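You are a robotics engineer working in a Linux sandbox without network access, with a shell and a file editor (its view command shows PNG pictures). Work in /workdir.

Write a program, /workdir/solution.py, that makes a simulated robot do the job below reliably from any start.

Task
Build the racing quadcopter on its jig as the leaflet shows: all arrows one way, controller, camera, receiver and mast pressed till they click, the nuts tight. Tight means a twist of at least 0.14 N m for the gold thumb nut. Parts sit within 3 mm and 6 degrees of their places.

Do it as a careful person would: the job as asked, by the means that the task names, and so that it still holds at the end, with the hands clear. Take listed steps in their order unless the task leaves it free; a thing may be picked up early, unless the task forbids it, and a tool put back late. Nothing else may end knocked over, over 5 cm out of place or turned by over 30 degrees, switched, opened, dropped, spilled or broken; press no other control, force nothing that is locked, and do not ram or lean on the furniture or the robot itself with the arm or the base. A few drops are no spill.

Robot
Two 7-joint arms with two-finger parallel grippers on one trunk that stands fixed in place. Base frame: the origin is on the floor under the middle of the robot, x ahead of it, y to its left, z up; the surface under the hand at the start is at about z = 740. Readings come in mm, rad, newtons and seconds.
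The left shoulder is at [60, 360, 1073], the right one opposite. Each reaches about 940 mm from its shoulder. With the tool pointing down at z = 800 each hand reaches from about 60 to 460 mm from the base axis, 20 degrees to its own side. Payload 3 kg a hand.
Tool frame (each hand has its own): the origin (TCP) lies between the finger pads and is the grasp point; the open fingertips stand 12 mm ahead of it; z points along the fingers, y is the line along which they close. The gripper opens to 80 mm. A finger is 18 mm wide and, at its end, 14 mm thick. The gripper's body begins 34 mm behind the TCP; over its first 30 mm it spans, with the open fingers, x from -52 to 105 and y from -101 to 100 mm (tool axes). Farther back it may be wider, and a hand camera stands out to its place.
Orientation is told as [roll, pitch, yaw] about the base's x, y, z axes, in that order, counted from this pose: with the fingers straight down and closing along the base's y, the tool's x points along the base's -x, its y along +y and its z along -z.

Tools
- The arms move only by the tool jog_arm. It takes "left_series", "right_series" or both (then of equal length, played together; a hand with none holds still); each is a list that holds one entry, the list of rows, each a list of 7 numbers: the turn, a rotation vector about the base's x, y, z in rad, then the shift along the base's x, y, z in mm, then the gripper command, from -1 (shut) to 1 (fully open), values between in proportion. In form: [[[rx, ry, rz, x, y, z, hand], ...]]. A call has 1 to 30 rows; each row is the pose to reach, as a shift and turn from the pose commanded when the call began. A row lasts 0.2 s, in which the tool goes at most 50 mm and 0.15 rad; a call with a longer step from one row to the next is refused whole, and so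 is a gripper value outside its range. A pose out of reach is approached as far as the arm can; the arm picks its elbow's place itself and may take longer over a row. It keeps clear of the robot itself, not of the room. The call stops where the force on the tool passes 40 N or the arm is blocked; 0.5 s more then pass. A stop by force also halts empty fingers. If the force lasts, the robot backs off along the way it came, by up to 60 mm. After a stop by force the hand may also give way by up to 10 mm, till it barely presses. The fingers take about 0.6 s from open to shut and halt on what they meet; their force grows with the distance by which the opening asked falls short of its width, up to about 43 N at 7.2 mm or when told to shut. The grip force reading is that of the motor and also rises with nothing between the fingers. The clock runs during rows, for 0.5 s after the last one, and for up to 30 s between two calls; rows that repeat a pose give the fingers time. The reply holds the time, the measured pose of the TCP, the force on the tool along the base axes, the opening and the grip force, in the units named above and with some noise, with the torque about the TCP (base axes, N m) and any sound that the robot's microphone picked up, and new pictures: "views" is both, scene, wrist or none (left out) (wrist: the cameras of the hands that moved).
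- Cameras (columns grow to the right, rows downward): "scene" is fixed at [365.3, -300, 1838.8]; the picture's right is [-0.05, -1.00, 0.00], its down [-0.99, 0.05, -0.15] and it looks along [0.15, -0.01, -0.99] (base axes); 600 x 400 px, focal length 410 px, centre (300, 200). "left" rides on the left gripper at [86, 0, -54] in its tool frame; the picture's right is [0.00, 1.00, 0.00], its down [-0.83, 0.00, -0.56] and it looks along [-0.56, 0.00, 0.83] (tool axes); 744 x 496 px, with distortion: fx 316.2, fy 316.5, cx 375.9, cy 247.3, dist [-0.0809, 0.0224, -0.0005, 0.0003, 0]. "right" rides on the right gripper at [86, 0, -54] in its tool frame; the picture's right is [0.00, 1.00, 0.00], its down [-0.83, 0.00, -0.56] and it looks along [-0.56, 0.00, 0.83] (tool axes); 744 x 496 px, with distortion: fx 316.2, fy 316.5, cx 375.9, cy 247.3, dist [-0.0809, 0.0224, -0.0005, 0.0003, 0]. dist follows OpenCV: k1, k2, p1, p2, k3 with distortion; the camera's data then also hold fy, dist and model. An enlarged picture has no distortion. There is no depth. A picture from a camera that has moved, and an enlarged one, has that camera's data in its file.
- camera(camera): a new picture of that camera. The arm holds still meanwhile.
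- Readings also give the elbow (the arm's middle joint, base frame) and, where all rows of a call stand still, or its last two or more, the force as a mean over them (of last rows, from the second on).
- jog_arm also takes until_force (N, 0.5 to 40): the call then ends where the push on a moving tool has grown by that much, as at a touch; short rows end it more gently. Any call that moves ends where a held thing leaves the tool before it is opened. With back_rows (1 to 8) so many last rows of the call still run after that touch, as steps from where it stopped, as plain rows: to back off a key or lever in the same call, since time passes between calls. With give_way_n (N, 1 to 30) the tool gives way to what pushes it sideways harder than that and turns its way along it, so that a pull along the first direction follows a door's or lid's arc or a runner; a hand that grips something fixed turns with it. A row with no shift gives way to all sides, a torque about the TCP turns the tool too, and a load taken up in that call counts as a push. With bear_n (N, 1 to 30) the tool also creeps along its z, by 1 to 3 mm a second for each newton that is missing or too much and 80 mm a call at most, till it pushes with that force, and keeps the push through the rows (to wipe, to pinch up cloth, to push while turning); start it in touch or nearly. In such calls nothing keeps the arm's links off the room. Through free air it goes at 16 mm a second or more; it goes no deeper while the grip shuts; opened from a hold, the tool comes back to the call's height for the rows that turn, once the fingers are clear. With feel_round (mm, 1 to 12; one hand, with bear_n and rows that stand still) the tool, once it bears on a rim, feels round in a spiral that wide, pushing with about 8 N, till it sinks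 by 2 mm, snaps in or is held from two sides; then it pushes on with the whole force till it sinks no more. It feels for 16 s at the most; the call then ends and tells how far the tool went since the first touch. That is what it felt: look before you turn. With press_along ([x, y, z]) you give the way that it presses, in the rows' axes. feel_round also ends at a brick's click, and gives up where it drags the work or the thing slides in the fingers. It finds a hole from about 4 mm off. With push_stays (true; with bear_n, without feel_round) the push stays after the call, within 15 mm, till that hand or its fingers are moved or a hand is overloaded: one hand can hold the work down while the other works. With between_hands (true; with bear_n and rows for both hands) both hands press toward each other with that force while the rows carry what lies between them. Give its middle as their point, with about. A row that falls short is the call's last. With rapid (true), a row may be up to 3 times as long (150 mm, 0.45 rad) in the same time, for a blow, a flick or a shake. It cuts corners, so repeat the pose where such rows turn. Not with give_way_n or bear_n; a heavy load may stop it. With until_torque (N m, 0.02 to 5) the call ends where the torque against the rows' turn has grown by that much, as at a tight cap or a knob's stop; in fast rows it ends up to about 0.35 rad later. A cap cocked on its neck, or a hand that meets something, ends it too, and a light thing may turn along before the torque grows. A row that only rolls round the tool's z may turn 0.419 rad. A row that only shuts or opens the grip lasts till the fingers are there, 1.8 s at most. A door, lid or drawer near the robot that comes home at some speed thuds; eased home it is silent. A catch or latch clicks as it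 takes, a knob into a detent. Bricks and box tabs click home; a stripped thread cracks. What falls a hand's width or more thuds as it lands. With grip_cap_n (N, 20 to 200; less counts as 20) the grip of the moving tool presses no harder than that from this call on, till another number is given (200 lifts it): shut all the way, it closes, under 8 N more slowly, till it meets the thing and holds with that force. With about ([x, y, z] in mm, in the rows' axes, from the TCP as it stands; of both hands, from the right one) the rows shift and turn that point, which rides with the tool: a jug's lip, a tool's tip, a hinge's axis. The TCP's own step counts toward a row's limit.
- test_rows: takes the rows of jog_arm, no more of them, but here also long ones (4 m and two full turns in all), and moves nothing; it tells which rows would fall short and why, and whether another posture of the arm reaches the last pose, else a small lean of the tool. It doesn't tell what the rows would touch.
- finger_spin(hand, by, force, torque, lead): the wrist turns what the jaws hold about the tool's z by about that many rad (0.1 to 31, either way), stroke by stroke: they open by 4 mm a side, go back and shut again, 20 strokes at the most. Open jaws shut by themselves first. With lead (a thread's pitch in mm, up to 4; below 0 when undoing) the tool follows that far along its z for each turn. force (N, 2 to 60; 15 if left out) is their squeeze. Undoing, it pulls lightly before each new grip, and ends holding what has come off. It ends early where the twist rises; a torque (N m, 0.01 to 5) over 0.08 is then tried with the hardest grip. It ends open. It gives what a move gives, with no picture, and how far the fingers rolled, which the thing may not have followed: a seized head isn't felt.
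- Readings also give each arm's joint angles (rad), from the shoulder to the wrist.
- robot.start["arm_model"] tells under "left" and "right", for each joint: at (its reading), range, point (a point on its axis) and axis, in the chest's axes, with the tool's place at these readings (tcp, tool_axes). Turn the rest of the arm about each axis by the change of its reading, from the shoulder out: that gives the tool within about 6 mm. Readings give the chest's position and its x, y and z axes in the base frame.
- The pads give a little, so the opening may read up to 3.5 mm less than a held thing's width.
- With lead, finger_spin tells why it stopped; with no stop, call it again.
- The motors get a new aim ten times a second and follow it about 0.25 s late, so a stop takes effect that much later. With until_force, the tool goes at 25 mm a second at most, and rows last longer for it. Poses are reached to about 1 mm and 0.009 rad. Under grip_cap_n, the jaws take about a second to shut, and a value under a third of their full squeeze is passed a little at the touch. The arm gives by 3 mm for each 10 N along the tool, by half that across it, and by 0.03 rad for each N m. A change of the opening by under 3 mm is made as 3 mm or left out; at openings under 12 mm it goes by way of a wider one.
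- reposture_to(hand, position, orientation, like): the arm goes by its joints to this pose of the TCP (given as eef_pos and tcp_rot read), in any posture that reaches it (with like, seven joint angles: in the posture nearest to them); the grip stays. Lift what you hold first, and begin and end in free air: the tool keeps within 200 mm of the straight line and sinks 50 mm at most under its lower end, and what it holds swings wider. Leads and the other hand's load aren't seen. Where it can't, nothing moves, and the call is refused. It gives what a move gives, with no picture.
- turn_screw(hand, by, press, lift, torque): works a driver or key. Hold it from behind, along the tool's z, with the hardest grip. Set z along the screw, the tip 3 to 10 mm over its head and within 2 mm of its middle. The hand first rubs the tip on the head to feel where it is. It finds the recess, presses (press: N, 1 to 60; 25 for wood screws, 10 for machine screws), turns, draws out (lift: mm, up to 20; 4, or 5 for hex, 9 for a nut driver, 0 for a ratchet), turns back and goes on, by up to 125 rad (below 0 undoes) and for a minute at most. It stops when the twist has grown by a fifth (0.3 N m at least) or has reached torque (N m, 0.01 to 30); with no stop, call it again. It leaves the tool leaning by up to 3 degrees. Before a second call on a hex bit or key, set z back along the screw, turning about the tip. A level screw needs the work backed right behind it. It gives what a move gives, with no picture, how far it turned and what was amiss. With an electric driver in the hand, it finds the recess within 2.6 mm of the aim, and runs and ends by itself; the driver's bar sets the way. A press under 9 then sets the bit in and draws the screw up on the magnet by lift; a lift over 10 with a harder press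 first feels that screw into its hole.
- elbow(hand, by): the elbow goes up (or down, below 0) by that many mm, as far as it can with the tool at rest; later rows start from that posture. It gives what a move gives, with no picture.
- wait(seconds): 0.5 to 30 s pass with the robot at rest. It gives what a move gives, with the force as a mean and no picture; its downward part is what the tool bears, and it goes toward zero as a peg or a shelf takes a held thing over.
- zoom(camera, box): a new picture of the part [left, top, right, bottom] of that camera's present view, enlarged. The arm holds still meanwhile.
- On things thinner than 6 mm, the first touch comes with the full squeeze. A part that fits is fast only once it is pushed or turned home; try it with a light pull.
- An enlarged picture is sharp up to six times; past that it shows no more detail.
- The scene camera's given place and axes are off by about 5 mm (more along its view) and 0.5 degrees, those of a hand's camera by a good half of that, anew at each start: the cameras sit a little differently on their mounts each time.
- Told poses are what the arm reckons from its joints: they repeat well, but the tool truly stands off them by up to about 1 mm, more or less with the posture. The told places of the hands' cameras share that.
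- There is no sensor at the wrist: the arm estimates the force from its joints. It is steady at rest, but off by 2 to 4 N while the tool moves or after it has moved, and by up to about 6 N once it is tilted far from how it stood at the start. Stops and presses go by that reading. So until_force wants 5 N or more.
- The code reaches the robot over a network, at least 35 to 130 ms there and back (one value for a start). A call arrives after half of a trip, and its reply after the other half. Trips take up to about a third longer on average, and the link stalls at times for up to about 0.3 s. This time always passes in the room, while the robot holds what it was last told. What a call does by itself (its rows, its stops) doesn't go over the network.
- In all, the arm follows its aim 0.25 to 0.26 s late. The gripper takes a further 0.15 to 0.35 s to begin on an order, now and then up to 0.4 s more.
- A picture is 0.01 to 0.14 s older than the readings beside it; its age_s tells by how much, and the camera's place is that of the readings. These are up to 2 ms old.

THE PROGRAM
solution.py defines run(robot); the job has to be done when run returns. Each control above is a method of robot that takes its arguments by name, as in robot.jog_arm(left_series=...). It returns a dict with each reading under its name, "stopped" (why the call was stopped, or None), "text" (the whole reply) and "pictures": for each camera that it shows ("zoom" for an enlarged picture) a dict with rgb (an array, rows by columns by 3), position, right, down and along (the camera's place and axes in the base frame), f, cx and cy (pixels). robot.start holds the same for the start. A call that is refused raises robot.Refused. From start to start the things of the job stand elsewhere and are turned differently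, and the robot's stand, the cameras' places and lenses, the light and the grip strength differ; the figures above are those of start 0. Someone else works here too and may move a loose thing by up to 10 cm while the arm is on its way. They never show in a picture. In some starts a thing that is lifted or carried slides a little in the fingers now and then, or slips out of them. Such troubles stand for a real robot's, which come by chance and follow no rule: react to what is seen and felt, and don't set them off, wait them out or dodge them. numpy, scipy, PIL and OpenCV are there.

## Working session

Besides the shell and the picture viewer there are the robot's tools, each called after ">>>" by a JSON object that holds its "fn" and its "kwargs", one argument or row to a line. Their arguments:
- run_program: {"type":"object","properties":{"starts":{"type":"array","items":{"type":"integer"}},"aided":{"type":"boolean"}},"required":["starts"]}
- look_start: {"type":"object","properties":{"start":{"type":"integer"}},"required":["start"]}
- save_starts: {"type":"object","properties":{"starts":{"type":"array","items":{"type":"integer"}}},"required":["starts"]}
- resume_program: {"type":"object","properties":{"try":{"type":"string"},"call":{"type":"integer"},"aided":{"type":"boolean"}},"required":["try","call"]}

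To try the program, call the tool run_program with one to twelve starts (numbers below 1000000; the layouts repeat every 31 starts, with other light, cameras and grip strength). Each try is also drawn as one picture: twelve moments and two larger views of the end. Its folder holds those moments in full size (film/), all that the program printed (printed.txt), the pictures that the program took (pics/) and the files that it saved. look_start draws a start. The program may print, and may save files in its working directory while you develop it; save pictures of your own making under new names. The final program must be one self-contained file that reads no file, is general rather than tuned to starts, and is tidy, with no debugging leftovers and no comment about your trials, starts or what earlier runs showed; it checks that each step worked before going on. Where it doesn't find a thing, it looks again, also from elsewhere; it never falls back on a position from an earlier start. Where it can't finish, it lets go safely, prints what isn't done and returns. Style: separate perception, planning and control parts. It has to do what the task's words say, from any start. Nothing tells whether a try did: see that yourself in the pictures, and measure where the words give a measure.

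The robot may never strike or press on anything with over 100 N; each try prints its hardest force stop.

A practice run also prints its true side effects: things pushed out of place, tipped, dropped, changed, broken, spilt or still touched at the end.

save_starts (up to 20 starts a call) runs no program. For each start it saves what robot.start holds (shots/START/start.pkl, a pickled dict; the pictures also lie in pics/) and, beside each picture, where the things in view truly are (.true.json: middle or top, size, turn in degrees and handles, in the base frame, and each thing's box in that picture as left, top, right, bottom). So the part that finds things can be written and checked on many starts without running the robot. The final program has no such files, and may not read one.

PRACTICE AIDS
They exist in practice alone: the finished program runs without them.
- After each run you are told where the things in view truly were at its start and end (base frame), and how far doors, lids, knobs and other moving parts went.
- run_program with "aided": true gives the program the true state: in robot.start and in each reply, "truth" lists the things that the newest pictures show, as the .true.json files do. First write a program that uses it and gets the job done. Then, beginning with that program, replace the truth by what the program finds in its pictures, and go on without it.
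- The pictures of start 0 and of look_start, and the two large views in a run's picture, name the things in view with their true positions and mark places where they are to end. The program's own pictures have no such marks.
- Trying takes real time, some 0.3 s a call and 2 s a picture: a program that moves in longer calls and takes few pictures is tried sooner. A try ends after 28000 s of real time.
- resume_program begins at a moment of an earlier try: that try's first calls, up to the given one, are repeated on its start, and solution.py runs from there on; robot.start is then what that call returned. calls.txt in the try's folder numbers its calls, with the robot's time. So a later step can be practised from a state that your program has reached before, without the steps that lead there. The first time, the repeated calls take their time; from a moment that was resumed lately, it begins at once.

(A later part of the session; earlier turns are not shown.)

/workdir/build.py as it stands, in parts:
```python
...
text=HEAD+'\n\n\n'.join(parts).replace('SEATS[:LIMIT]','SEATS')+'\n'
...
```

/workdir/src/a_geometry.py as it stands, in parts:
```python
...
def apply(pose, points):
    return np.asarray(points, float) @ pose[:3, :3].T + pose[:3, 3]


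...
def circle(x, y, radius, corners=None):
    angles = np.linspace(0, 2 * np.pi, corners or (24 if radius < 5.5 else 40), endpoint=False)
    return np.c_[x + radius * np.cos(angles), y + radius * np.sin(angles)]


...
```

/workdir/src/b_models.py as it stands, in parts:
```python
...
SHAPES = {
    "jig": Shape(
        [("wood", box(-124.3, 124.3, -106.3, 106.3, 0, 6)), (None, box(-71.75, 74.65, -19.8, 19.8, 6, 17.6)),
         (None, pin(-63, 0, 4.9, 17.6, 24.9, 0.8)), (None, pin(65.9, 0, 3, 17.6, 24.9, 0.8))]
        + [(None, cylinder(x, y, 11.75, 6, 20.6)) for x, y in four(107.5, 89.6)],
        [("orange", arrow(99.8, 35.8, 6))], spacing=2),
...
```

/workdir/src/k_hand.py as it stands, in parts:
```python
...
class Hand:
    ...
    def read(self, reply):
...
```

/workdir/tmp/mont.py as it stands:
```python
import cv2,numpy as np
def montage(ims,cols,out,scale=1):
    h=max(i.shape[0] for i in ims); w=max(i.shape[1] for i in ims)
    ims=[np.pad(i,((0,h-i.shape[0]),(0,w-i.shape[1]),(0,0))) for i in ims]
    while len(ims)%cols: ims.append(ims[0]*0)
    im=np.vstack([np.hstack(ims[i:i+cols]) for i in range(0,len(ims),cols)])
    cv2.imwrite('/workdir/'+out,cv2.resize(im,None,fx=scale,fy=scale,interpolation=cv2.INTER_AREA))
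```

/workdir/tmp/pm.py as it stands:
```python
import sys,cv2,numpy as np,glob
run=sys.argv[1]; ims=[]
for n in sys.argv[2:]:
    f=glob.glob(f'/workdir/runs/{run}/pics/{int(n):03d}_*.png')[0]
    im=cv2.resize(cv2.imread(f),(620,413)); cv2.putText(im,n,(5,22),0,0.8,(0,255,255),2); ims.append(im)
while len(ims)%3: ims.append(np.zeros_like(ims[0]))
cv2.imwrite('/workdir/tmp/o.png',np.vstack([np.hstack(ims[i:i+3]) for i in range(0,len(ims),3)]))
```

View /workdir/tmp/o.png

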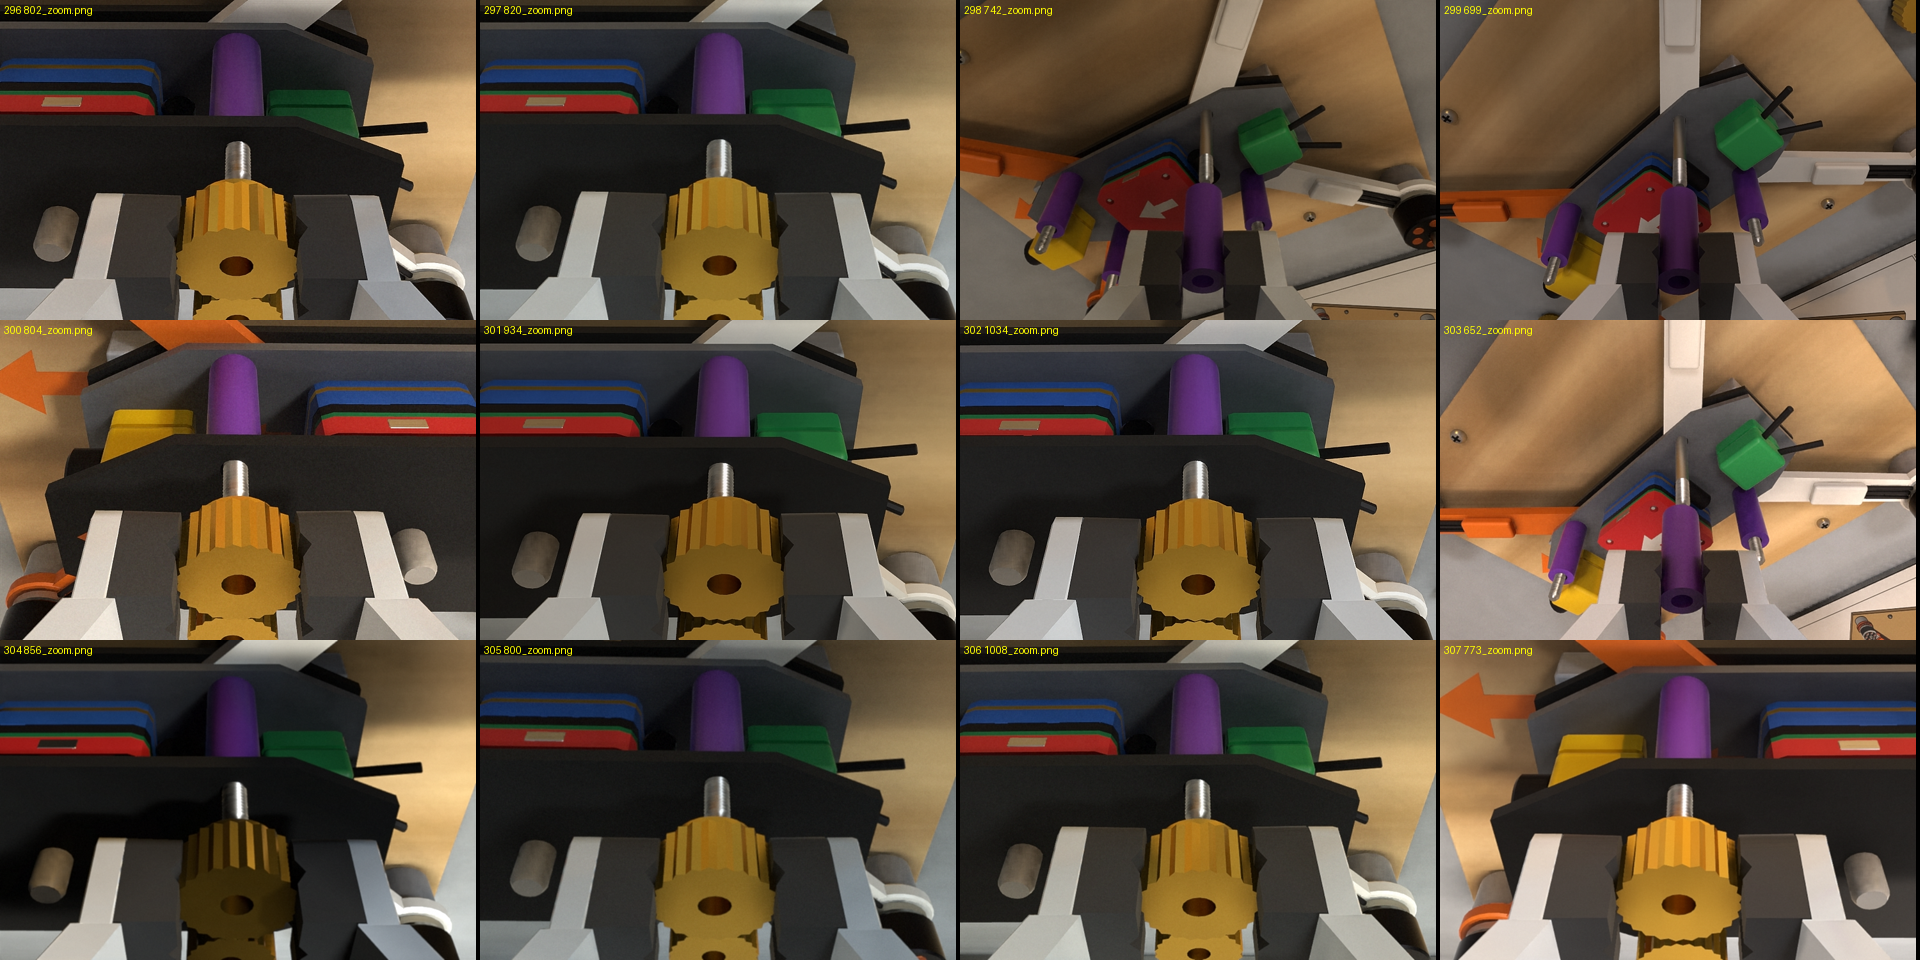

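```bash
cd /workdir && cat > tmp/pre2.py <<'EOF'
import sys,glob,json
import numpy as np
from PIL import Image, ImageDraw
W,H=480,320
ss=[296,297,301,303,304,306]
o=Image.new('RGB',(W*4,H*3))
i=0
for s in ss:
    d=f'/workdir/runs/053_start{s}'
    fs=sorted(glob.glob(d+'/pics/*zoom.png'),key=lambda f:int(f.split('/')[-1].split('_')[0]))
    c=[]
    for f in fs[len(fs)//2:]:
        a=np.array(Image.open(f).convert('RGB').resize((240,160))).astype(float)
        r,g,b=a[...,0],a[...,1],a[...,2]
        red=((r>2*g)&(r>2*b)&(r>40)&(g<1.4*b)); pur=((b>1.5*g)&(r>1.15*g)&(b>25)).mean()
        if red.mean()>0.004 and pur>0.002 and red[:,:8].sum()+red[:,-8:].sum()==0 and (a.max(2)<45).mean()<0.3: c.append(f)
    for best in c[-2:]:
        im=Image.open(best).convert('RGB'); im.thumbnail((W,H)); ImageDraw.Draw(im).text((4,4),d[-3:]+' '+best.split('/')[-1],fill='yellow'); o.paste(im,(W*(i%4),H*(i//4))); i+=1
o.save('/workdir/tmp/o2.png')
EOF
python3 tmp/pre2.py; ls runs/053_start306/pics | grep png | sort -n | awk -F_ '($1>200&&$1<270)||($1>680&&$1<730)||($1>905)' | tr '\n' ' '; echo; sed -n '866,956p' runs/053_start306/calls.txt | tr '\n' ';' | cut -c1-2500; python3 tmp/pm.py 053_start306 248 709 715 942 955 964
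```

```text
201_zoom.png 210_zoom.png 218_zoom.png 228_zoom.png 234_zoom.png 242_zoom.png 248_right.png 251_right.png 254_right.png 257_zoom.png 266_zoom.png 269_zoom.png 686_zoom.png 691_zoom.png 700_zoom.png 709_left.png 712_left.png 715_left.png 718_zoom.png 727_zoom.png 907_zoom.png 915_zoom.png 934_zoom.png 942_left.png 946_zoom.png 955_left.png 959_zoom.png 964_left.png 968_zoom.png 980_zoom.png 983_zoom.png 994_zoom.png 1003_zoom.png 1008_zoom.png 1027_zoom.png 1035_zoom.png 1039_zoom.png 1050_zoom.png 1058_zoom.png 1063_zoom.png 
866 1537.0 s jog_arm;867 1538.2 s jog_arm;868 1539.8 s jog_arm;869 1542.7 s reposture_to;870 1545.7 s reposture_to;871 1546.4 s jog_arm;872 1546.5 s zoom;873 1548.0 s reposture_to;874 1549.1 s jog_arm;875 1550.0 s jog_arm;876 1551.5 s reposture_to;877 1552.9 s jog_arm;878 1553.8 s jog_arm;879 1554.5 s jog_arm;880 1554.5 s camera;881 1557.3 s jog_arm;882 1558.7 s reposture_to;883 1559.5 s jog_arm;884 1559.5 s zoom;885 1561.0 s reposture_to;886 1562.2 s jog_arm;887 1563.1 s jog_arm;888 1564.3 s reposture_to;889 1565.5 s jog_arm;890 1566.2 s jog_arm;891 1567.5 s jog_arm;892 1568.3 s jog_arm;893 1568.3 s camera;894 1570.9 s jog_arm;895 1571.8 s reposture_to;896 1572.6 s jog_arm;897 1572.7 s zoom;898 1574.0 s reposture_to;899 1575.4 s jog_arm;900 1576.5 s jog_arm;901 1577.3 s jog_arm;902 1577.3 s camera;903 1580.1 s jog_arm;904 1581.0 s reposture_to;905 1581.8 s jog_arm;906 1581.8 s zoom;907 1583.4 s reposture_to;908 1584.6 s jog_arm;909 1585.3 s jog_arm;910 1586.5 s reposture_to;911 1589.0 s reposture_to;912 1590.6 s jog_arm;913 1591.5 s jog_arm;914 1592.9 s jog_arm;915 1594.1 s jog_arm;916 1595.2 s jog_arm;917 1596.0 s jog_arm;918 1596.0 s zoom;919 1598.1 s reposture_to;920 1599.2 s reposture_to;921 1599.3 s zoom;922 1600.4 s jog_arm;923 1601.6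 s jog_arm;924 1602.7 s jog_arm;925 1603.9 s jog_arm;926 1604.7 s jog_arm;927 1606.5 s jog_arm;928 1607.5 s reposture_to;929 1610.3 s reposture_to;930 1612.7 s reposture_to;931 1613.5 s jog_arm;932 1613.5 s zoom;933 1614.7 s reposture_to;934 1616.2 s jog_arm;935 1617.2 s jog_arm;936 1618.4 s jog_arm;937 1619.5 s jog_arm;938 1620.7 s jog_arm;939 1621.4 s jog_arm;940 1621.5 s zoom;941 1623.6 s reposture_to;942 1625.4 s reposture_to;943 1626.2 s jog_arm;944 1626.9 s jog_arm;945 1627.0 s zoom;946 1628.3 s jog_arm;947 1629.0 s jog_arm;948 1629.8 s jog_arm;949 1631.3 s jog_arm;950 1632.7 s jog_arm;951 1633.6 s jog_arm;952 1634.4 s jog_arm;953 1635.5 s jog_arm;954 1697.3 s finger_spin;955 1758.7 s finger_spin;956 1794.2 s finger_spin;
```

View /workdir/tmp/o2.png

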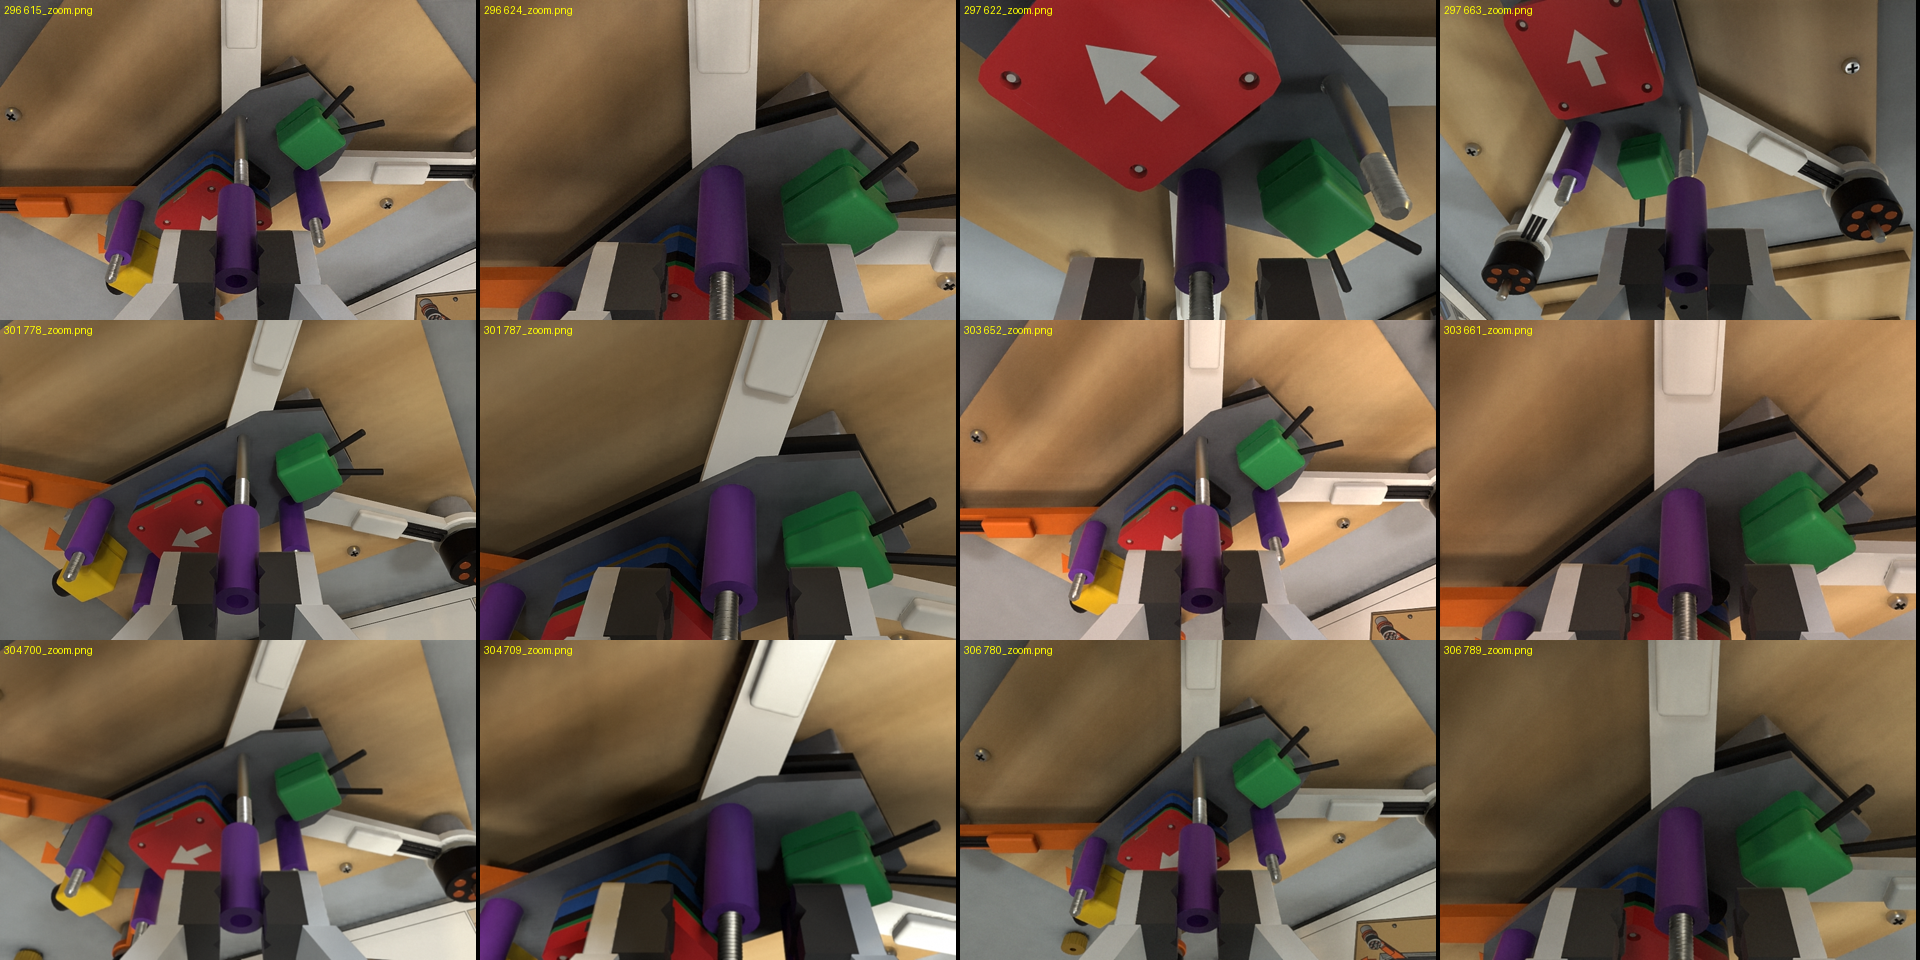

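View /workdir/tmp/o.png

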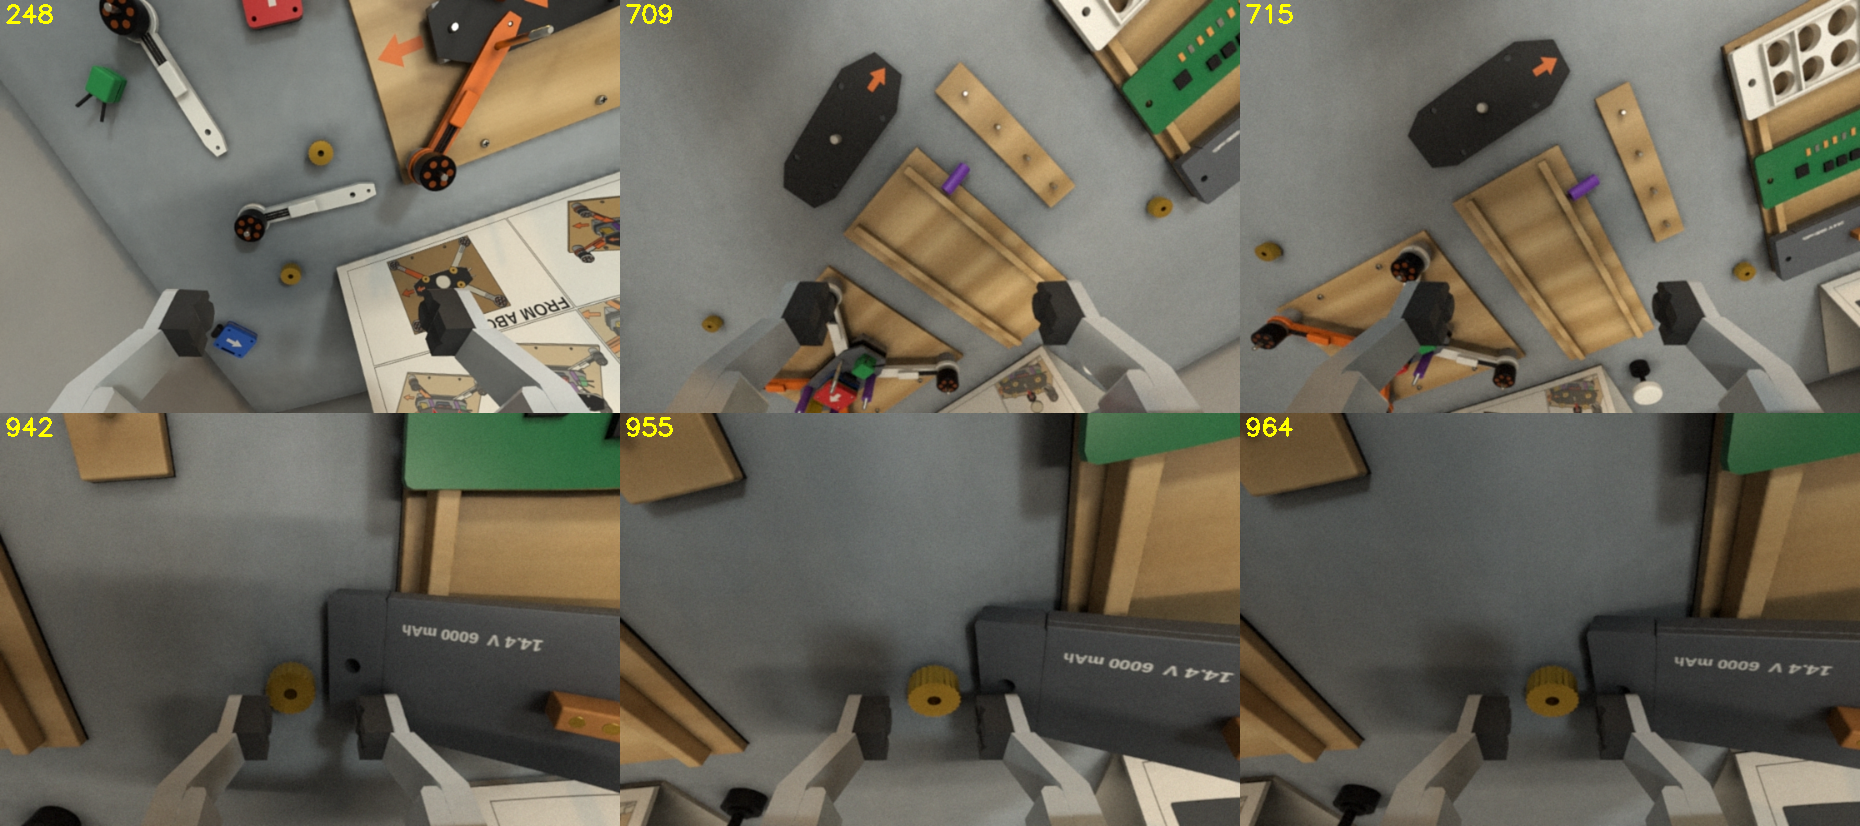

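```bash
cd /workdir && cat src/k_*.py | sed -n 1,136p; grep -n "clutter" src/*.py | head -30; python3 tmp/pm.py 053_start307 63 104 269 275 410 416
```

```text
# =====================================================================================
# Control, part 1: an arm with its gripper and camera
# =====================================================================================

GRIP_CAP = 60.0  # above the full squeeze; it only makes the fingers shut more gently


def camera_pose(picture):
    pose = shift(*picture["position"])
    axes = np.array([picture["right"], picture["down"], picture["along"]]).T
    pose[:3, :3] = Rotation.from_matrix(axes).as_matrix()
    return pose


class Dropped(Exception):
    """The part has left the fingers."""


class Hand:
    """Moves count from the measured pose, so that each one also makes up for what the one before fell short."""

    def __init__(self, robot, side):
        self.robot, self.side, self.arm = robot, side, Arm(robot.start, side)
        self.opening, self.load, self.least_width, self.sounds = FULLY_OPEN, None, 0.0, ""
        self.read(robot.start)
        picture = robot.start["pictures"][side]
        self.mount = inverse(self.pose) @ camera_pose(picture)
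        self.lens, self.neutral = View(picture, np.eye(4)), table_colour([picture["rgb"]])

    def read(self, reply):
        def reading(name):
            return np.array(reply[f"{self.side}_{name}"], float)

        self.pose = np.eye(4)
        self.pose[:3, :3] = Rotation.from_euler("xyz", reading("tcp_rot")).as_matrix() @ TOOL_DOWN[:3, :3]
        self.pose[:3, 3] = reading("eef_pos")
        self.joints, self.width = reading("joint angles"), float(reading("width"))
        self.force = reading("force")  #dev
        self.stopped, self.sounds = reply["stopped"], self.sounds + str(reply.get("heard") or "")
        log.reply(self, reply)  #dev
        if self.load and self.width < self.least_width:
            raise Dropped

    def use(self, tool, **arguments):
        self.read(getattr(self.robot, tool)(hand=self.side, **arguments))

    def jog(self, steps, **options):
        """One call with these steps (a shift, then a turn) from the present aim. Returns why it stopped, or None."""
        grip = float(np.clip(2 * self.opening / FULLY_OPEN - 1, -1, 1))
        rows = [[float(number) for number in (*step[3:], *step[:3], grip)] for step in steps]
        log.call(self, rows, options)  #dev
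        self.read(self.robot.jog_arm(**{f"{self.side}_series": [rows]}, **options))
        return self.stopped

    def follow(self, poses, **options):
        """Goes through the poses. Returns why it did not get to the last one, or None."""
        poses = list(poses)
        while poses:
            poses = subdivided(self.pose, poses[0]) + poses[1:]
            steps = [step_between(self.pose, pose) for pose in poses[:30]]
            steps = list(itertools.takewhile(lambda step: norm(step[3:]) < 2.9, steps))
            if self.jog(steps, **options):
                return self.stopped
            miss, poses = step_between(self.pose, poses[len(steps) - 1]), poses[len(steps):]
            if norm(miss[:3]) > 15 or norm(miss[3:]) > 0.12:
                return "the arm fell short"
        return None

    def swing(self, pose, joints):
        """Goes by the joints to a pose and posture. Returns why it stopped, or None.

        With a load it goes in stages, as the arm would choose another posture to keep that from tilting on a long way.
        """
        stages = 1 + int(np.abs(joints - self.joints).max() / 1.0) * bool(self.load)
        way = np.linspace(self.joints, joints, stages + 1)[1:]
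        return next(filter(None, map(self.reposture, [*self.arm.forward(way)[0][:-1], pose], way)), None)

    def reposture(self, pose, joints):
        orientation = Rotation.from_matrix((pose @ TOOL_DOWN)[:3, :3]).as_euler("xyz")
        try:
            log.call(self, [np.r_[pose[:3, 3], joints]], "swing")  #dev
            self.use("reposture_to", position=pose[:3, 3].tolist(), orientation=orientation.tolist(),
                     like=joints.tolist())
        except self.robot.Refused:
            log.say("refused", self.side, self.pose[:3, 3].round(), pose[:3, 3].round())  #dev
            way = np.linspace(self.joints, joints, 3 + int(np.abs(joints - self.joints).max() / 0.06))
            return self.follow([*self.arm.forward(way[1:-1])[0], pose])
        return self.stopped or ("the arm fell short" if norm((pose - self.pose)[:3, 3]) > 15 else None)

    def go(self, pose, **options):
        return self.follow(leg(self.pose, pose), **options)

    def creep(self, pose, stride, **options):
        """Goes straight to the pose in rows of about that length."""
        step = step_between(self.pose, pose)
        count = int(np.clip(np.ceil(max(norm(step[:3]) / stride, norm(step[3:]) / 0.05)), 1, 30))
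        return self.jog([step * (k + 1) / count for k in range(count)], **options)

    def hold_still(self, rows=1):
        self.jog(np.zeros((rows, 6)))

    def touch(self, pose, stride, force, near):
        """Creeps toward the pose till the hand meets something, and returns whether it did.

        The force reading wanders, so a stop that is not near the height expected counts only if it comes twice.
        """
        for _ in range(4):
            height = self.pose[2, 3]
            if not self.creep(pose, stride, until_force=force):
                return False
            if self.pose[2, 3] < near or self.pose[2, 3] > height - 0.4:
                break
        return True

    def grip(self, opening):
        """Moves the fingers; a stop by force halts them, so the order is then given again."""
        self.opening = opening
        for _ in range(3):
            if not self.jog(np.zeros((1, 6)), grip_cap_n=GRIP_CAP):
                break

    def look(self, around=None):
        """A picture; enlarged to show these points, if any are given."""
        camera = self.pose @ self.mount
        if around is None:
            picture = self.robot.camera(camera=self.side)["pictures"][self.side]
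        else:
            pixels = np.clip(self.lens.pixels(apply(inverse(camera), around)), 0, self.lens.size)
            share = np.clip((np.ptp(pixels, axis=0) / self.lens.size).max(), 1 / 6, 0.999)
            half = share * self.lens.size / 2
            middle = np.clip((pixels.min(0) + pixels.max(0)) / 2, half, self.lens.size - half)
            edges = np.r_[middle - half, middle + half].tolist()
            picture = self.robot.zoom(camera=self.side, box=edges)["pictures"]["zoom"]
        view = View(picture, camera, [(hand_shape(round(self.width)), self.pose)], self.neutral)
        log.view(self, view, picture)  #dev
        return view
src/c_world.py:69:        self.clutter = np.zeros(2), np.zeros((1, 1), np.float32), 1.0
src/c_world.py:129:    def clutter_at(self, places):
src/c_world.py:131:        first, heights, pitch = self.clutter
src/e_detect.py:428:def clutter_heights(views, things, places, level):
src/f_sense.py:96:    find_clutter(world, views)
src/f_sense.py:99:def find_clutter(world, views):
src/f_sense.py:103:    heights = clutter_heights(views, world.things, places.reshape(-1, 2), world.level).reshape(places.shape[:2])
src/f_sense.py:106:    world.clutter = first - 1, np.pad(cv2.dilate(heights, np.ones((3, 3), np.uint8)), 1), pitch
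src/h_route.py:65:        clutter = (self.world.clutter_at(points) - points[..., 2]).max(1)
src/h_route.py:66:        return np.maximum(rise, np.minimum(clutter, 60 + self.world.level - poses[:, 2, 3]))
src/i_grasp.py:95:            price = price + 1.5 * ((world.clutter_at(palm) > palm[..., 2]).sum(1) > 2)
src/i_grasp.py:208:    taken |= world.clutter_at(places) > world.level + 1
src/j_tactics.py:107:            free &= (world.clutter_at(points) > world.level + 1).mean(1) < 0.1
```

View /workdir/tmp/o.png

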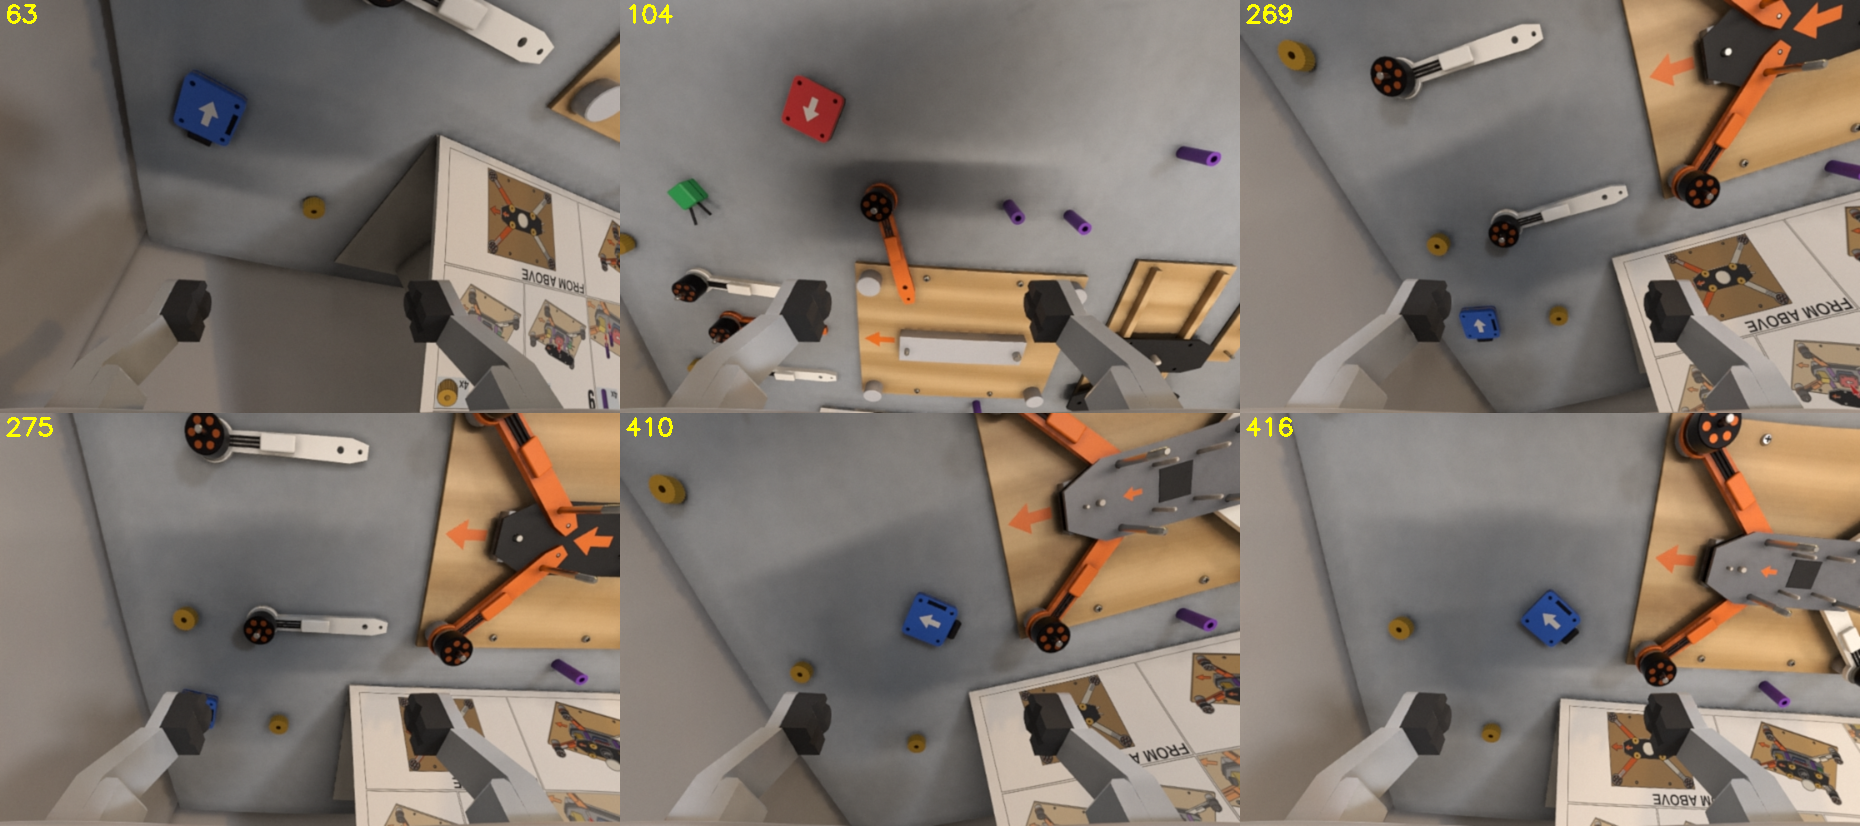

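```bash
cd /workdir && export OMP_NUM_THREADS=1 && sed -n 424,441p src/e_*.py; sed -n 126,136p src/c_*.py; sed -n 52,100p src/h_*.py; for f in runs/*/world.pkl; do s=${f#*start}; s=${s%%/*}; if [ $((s%31)) = 27 ] || [ $((s%31)) = 28 ]; then echo $f; fi; done | tail -12; cat runs/053_start306/pics/942_left.json | tr -d '\n ' | cut -c1-500
```

```text
    known = cv2.dilate(view.covered([(thing.shape, thing.pose) for thing in things]), np.ones((17, 17), np.uint8))
    return (odd > 0) & (known == 0)


def clutter_heights(views, things, places, level):
    """How high above the table something unknown may reach over each place; not a number where no view shows it."""
    foreign = [foreign_pixels(view, things) for view in views]
    heights, standing = np.zeros(len(places)), np.ones(len(places), bool)
    for low, high in itertools.pairwise((0, 10, 20, 35, 50, 70, 100)):
        seen, free = np.zeros((2, len(places)), bool)
        for view, pixels in zip(views, foreign):
            rows, columns, shown = view.cells(at_height(places, level + low))
            seen |= shown
            free |= shown & ~pixels[rows, columns]
        heights[~seen & (low == 0)] = np.nan
        standing &= seen & ~free
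        heights[standing] = high
    return heights
        """How far each set of points has to go up to be over all that is within the margin; far below zero, a bound."""
        return np.maximum((self.heights(points, margin, things) - points[..., 2]).max(-1), -30)

    def clutter_at(self, places):
        """How high something that is no known thing may reach at each place."""
        first, heights, pitch = self.clutter
        return self.level + looked_up(first, heights, places, pitch)


def skin_of(solids, spacing):
    """Points over the outside of these solids."""

    def reaches(self, *poses):
        return next(self.stances(*poses), None) is not None

    def headroom(self, poses, width, load, margin=ROOMY):
        """How far the hand, with its load, has to go up at each pose to pass over everything."""
        poses, things = np.array(poses), self.world.others(load and load.thing)
        points = [finger_points(width)[::3], PALM_POINTS[::2]]
        points += [apply(load.hold, part_points(load.thing.kind))] if load else []
        points = placed(poses, np.vstack(points))
        rise = self.world.rise(points, margin, things) + margin
        if margin < ROOMY:
            return rise
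        clutter = (self.world.clutter_at(points) - points[..., 2]).max(1)
        return np.maximum(rise, np.minimum(clutter, 60 + self.world.level - poses[:, 2, 3]))

    def stops_from(self, pose, joints):
        """This stop and others, above it and on the way to where the hand can turn freely."""
        inward = (self.arm.shoulder - pose[:3, 3])[:2]
        to_hub = inward + [450, -170 * np.sign(self.arm.shoulder[1])]
        stops = [Stop(pose, joints)]
        offsets = [(0, 0), 0.4 * to_hub, to_hub] + [0.16 * inward] * int(norm(inward) > 650)
        for offset, height in list(itertools.product(offsets, (0, 45, 120, 220)))[1:]:
            there = shift(*offset, height) @ pose
            posture = self.arm.track(joints, there) if there[2, 3] < self.world.level + 380 else None
            stops += [Stop(there, posture)] if posture is not None and self.arm.slack(posture) > 0.06 else []
        return stops

    def hazard(self, first, last, ends, width, load):
        """The price (s) of the risk in going from one stop to another by the joints; infinite if the way is blocked.

        An arm that starts too near to something may still move away from it.
        """
        corners = placed(self.arm.forward(np.linspace(first.joints, last.joints, 9))[0], HAND_CORNERS)
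        postures = np.linspace(first.joints, last.joints, 8 + int(norm(np.diff(corners, axis=0)).max(1).sum() / 10))
        poses = self.arm.forward(postures)[0]
        line = np.linspace(first.pose, last.pose, len(poses))[:, :3, 3]
        if norm(poses[:, :3, 3] - line).max() > 150 or poses[:, 2, 3].min() < line[:, 2].min() - 35:
            return np.inf
        arm_clear, hand_clear = self.arm_clear(postures[::-2])[::-1], self.headroom(poses, width, load, SNUG) < -2
        if not (arm_clear[0 if arm_clear[0] else 3:].all() and hand_clear[0 if hand_clear[0] else 3:].all()):
            return np.inf
        corners = placed(poses, HAND_CORNERS[:4])
        from_ends = [norm((corners - apply(end, HAND_CORNERS[:4]))[..., :2]).max(1) for end in ends]
        far = poses[np.min(from_ends, axis=0) > 45]
        if not len(far) or self.headroom(far, width, load).max() < 0:
            return 0.0
        return 12.0 if self.headroom(far, width, load, WIDE).max() < 0 else np.inf

runs/017_start58/world.pkl
runs/017_start59/world.pkl
runs/018_start59/world.pkl
runs/027_start120/world.pkl
runs/027_start121/world.pkl
runs/038_start244/world.pkl
runs/038_start245/world.pkl
{"position":[688.6,246.8,844.1],"right":[0.0303,0.9995,0.0079],"down":[0.9412,-0.0311,0.3365],"along":[0.3365,-0.0028,-0.9416],"f":316.2,"cx":375.9,"cy":247.3,"fy":316.5,"dist":[-0.0809,0.0224,-0.0005,0.0003,0],"model":"radial","age_s":0.026}
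```

```bash
cd /workdir && export OMP_NUM_THREADS=1 && sed -n 410,425p src/e_*.py; sed -n 100,140p src/h_*.py; cat > tmp/cl.py <<'EOF'
exec(open('/workdir/tmp/load.py').read())
ims=[]
for run in sys.argv[1:]:
    d=pickle.load(open(f'runs/{run}/world.pkl','rb')); first,h,pitch=d['clutter']
    print(run,list(d.keys()))
    im=cv2.applyColorMap(np.clip(h*3.5,0,255).astype('u1'),cv2.COLORMAP_JET); im[h==0]=255
    im=cv2.resize(im,None,fx=5,fy=5,interpolation=cv2.INTER_NEAREST)
    for t in d['things']:
        k,T=(t.kind,t.pose) if hasattr(t,'kind') else t[:2]
        for p in apply(T,SHAPES[k].points)[::2]:
            q=(p[:2]/pitch-first)*5; cv2.circle(im,(int(q[1]),int(q[0])),1,(0,0,0),-1)
        if k=='nut': print(T[:3,3].round())
    ims.append(im[::-1,::-1][100:900,100:1600])
cv2.imwrite('tmp/o.png',np.vstack(ims))
EOF
python3 tmp/cl.py 038_start244; python3 tmp/pm.py 053_start306 9 13 16 && cp tmp/o.png tmp/o2.png; python3 tmp/cl.py 038_start244 >/dev/null
```

```text
            total += (view.edge_maps(1)[direction, rows, columns] * shown).sum(1) / 255
            count += shown.sum(1)
        scores = total / (count + 12)
        if scores.max() > best[2]:
            nearest = np.argmax(scores > 0.7 * scores.max())  # the edge's underside shows as a second line beyond it
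            best = out, offsets[nearest + scores[nearest:nearest + 3].argmax()] + out @ jig[:3, 3], scores.max()
    return best


def foreign_pixels(view, things):
    """Where the picture shows neither bare table nor one of the things."""
    edgy = cv2.dilate(view.edge_maps(1).max(0), np.ones((3, 3), np.uint8)) > 150
    odd = cv2.morphologyEx(((colour_maps(view)[COLOURS.index("grey")] < 128) | edgy).astype(np.uint8),
                           cv2.MORPH_CLOSE, np.ones((7, 7), np.uint8))
    known = cv2.dilate(view.covered([(thing.shape, thing.pose) for thing in things]), np.ones((17, 17), np.uint8))
    return (odd > 0) & (known == 0)

    def quickest(self, stops, width, load):
        """The quickest safe way from the first of these stops to the last, by any of the others; or None."""
        postures, checked = np.array([stop.joints for stop in stops]), set()
        times = 1.0 + 1.3 * np.abs(postures[:, None] - postures).max(-1)
        cramped = self.headroom([stop.pose for stop in stops], width, load, SNUG) > -2
        times[:, ~self.arm_clear(postures) | cramped] = np.inf
        while True:
            before, path = dijkstra(times, indices=0, return_predecessors=True)[1], [len(stops) - 1]
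            while path[0] > 0:
                path.insert(0, before[path[0]])
            if path[0] < 0:
                return None
            step = next((step for step in zip(path, path[1:]) if step not in checked), None)
            if step is None:
                return [stops[index] for index in path[1:]]
            times[step] += self.hazard(stops[step[0]], stops[step[1]], (stops[0].pose, stops[-1].pose), width, load)
            checked.add(step)

    def route(self, start, joints, poses, width, load):
        """The stops on the way to the first of the poses, in a stance that suits them all; or None."""
        tracked = self.arm.track(joints, start)
        outward = self.stops_from(start, joints if tracked is None or np.abs(tracked - joints).max() > 0.3 else tracked)
        stances = sorted(self.stances(*poses), key=lambda last: 4 * abs(last[2]) + np.abs(last - joints).max())
        ways = (self.quickest(outward + self.stops_from(poses[0], last)[::-1], width, load) for last in stances[:3])
        return next(filter(None, ways), None)

    def viewpoint(self, pose):
        """The pose, a little way back from this one, from which the open hand's camera looks at what it is to take."""
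        for back in (pose @ shift(z=-50), raised(pose, 50)):
            rise = self.headroom([back], FULLY_OPEN, None, WIDE)[0] + 4
            if rise < 45:
                return raised(back, max(0, rise))
        return None

    def hover(self, pose, width, load, least=10.0):
        """The pose straight above this one from which the hand can set off."""
        for height in np.arange(least, 130, 8):
            if self.headroom([raised(pose, height)], width, load, SNUG + 0.5)[0] < -3:
                return raised(pose, height)
        return raised(pose, 130)
038_start244 ['things', 'level', 'walls', 'clutter', 'truth']
[ 786. -161.  741.]
[755. 245. 740.]
[ 876. -436.  740.]
[ 804. -428.  741.]
```

View /workdir/tmp/o.png

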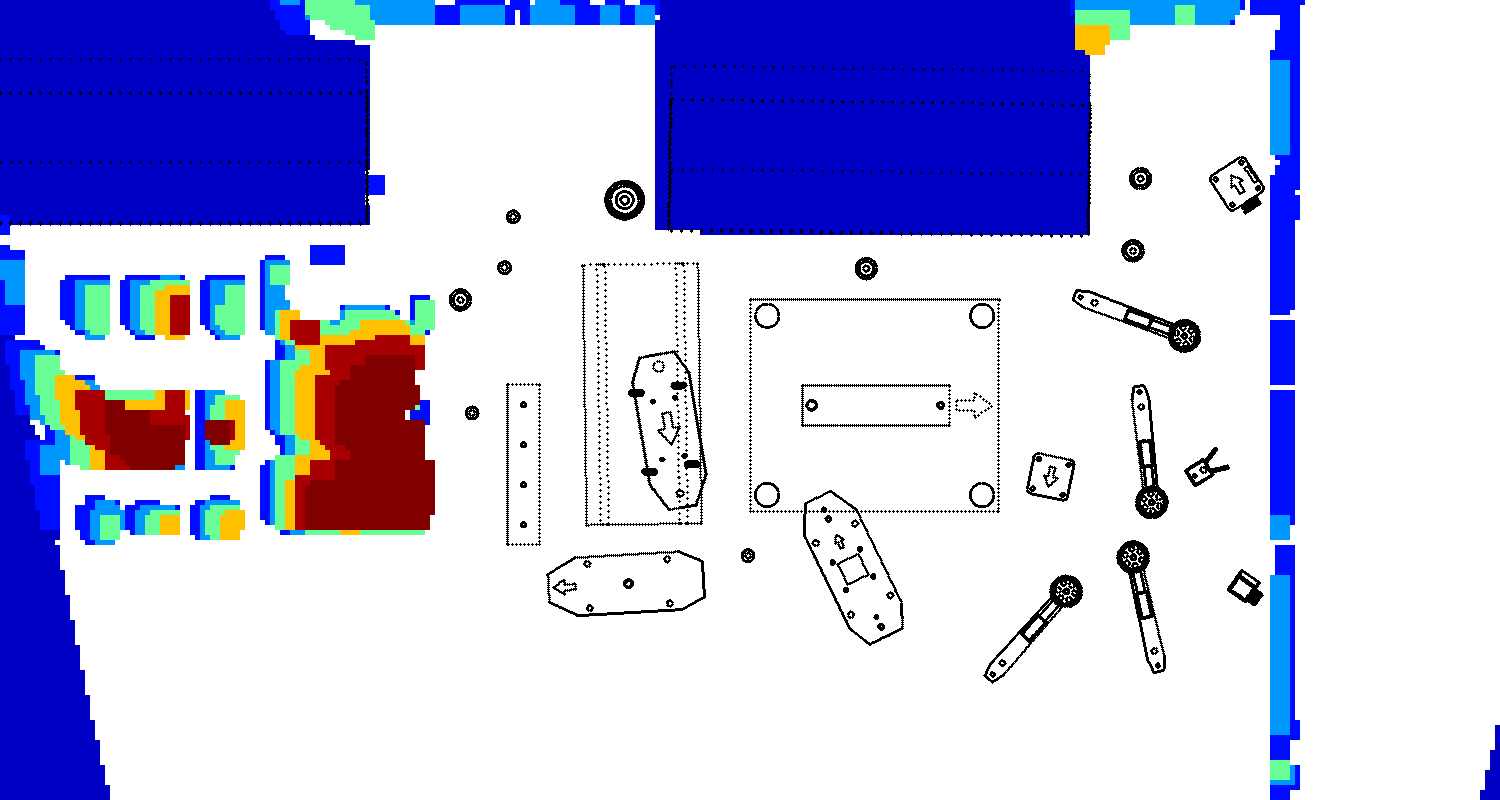

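View /workdir/tmp/o2.png

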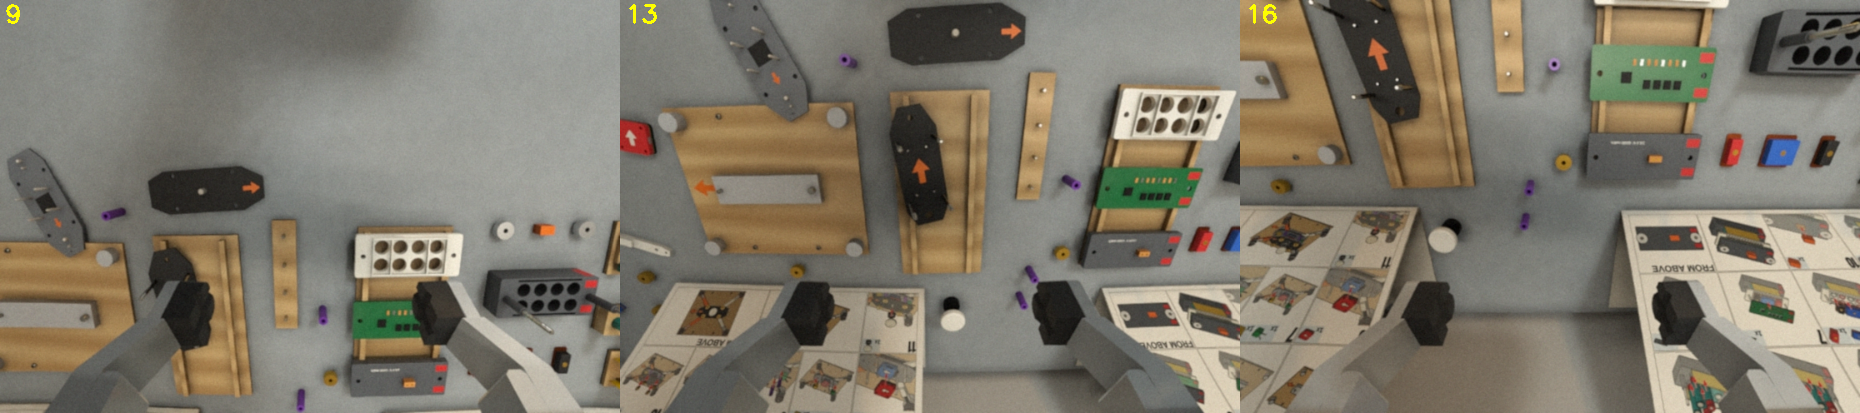

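```bash
cd /workdir && cat > tmp/kn.py <<'EOF'
import glob,sys
for f in sorted(glob.glob('/workdir/runs/0[45][0-9]_start[23]??/calls.txt')):
    c=[l.split() for l in open(f) if l[0].isdigit()]; t=[float(x[1]) for x in c]; n=[x[3] for x in c]
    hits=[(i+1,t[i]) for i in range(1,len(c)-3) if n[i]=='reposture_to' and n[i+1]==n[i+2]=='jog_arm' and n[i+3]=='reposture_to' and 1.0<t[i+1]-t[i]<1.35 and 0.6<t[i+2]-t[i+1]<1.05]
    s=int(f.split('start')[1][:3])
    if hits: print(f.split('/')[3],s%31,hits)
EOF
python3 tmp/kn.py; grep -h "travel" runs/0[345]*_start*/log.txt | grep -v "no route" | head -20
```

```text
040_start275 27 [(815, 1469.3), (827, 1482.3)]
053_start306 27 [(873, 1548.0), (885, 1561.0), (907, 1583.4)]
 533.1 travel left True [ 322. -225.  791.] [ 284. -268.  789.]
 536.2 travel left True [ 319. -228.  804.] [ 280. -269.  787.]
 572.2 travel left True [ 322. -225.  790.] [ 284. -267.  789.]
 575.2 travel left True [ 320. -227.  804.] [ 280. -269.  787.]
 158.5 travel right True [211. 148. 866.] [177. 169. 862.]
 918.1 travel left True [ 276. -272.  794.] [ 311. -391.  792.]
 922.0 travel left True [ 298. -335.  796.] [ 307. -390.  788.]
 764.0 travel right stopped (right hand): the force on the tool passed its limit at 40 N (the readings are from after the stop); the commanded pose is now the measured one [ 527. -239.  802.] [ 595. -291.  833.]
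 787.2 travel right stopped (right hand): the force on the tool passed its limit at 40 N (the readings are from after the stop); the commanded pose is now the measured one [ 527. -242.  805.] [ 595. -292.  833.]
 810.0 travel right stopped (right hand): the force on the tool passed its limit at 40 N (the readings are from after the stop); the commanded pose is now the measured one [ 538. -248.  808.] [ 595. -291.  833.]
 834.4 travel right stopped (right hand): the force on the tool passed its limit at 40 N (the readings are from after the stop); the commanded pose is now the measured one [ 534. -246.  808.] [ 595. -292.  834.]
 362.3 travel right stopped (right hand): the force on the tool passed its limit at 40 N (the readings are from after the stop); the commanded pose is now the measured one [ 604. -184.  820.] [ 604. -184.  804.]
 215.0 travel right stopped (right hand): the held thing left the tool; the commanded pose is now the measured one [ 624. -192.  813.] [ 517. -218.  766.]
 381.2 travel right True [415. 227. 849.] [384. 246. 844.]
 550.7 travel right True [351. 208. 837.] [327. 230. 788.]
 588.3 travel right True [389. 192. 906.] [328. 230. 788.]
 517.8 travel right True [406. 209. 932.] [312. 112. 792.]
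```

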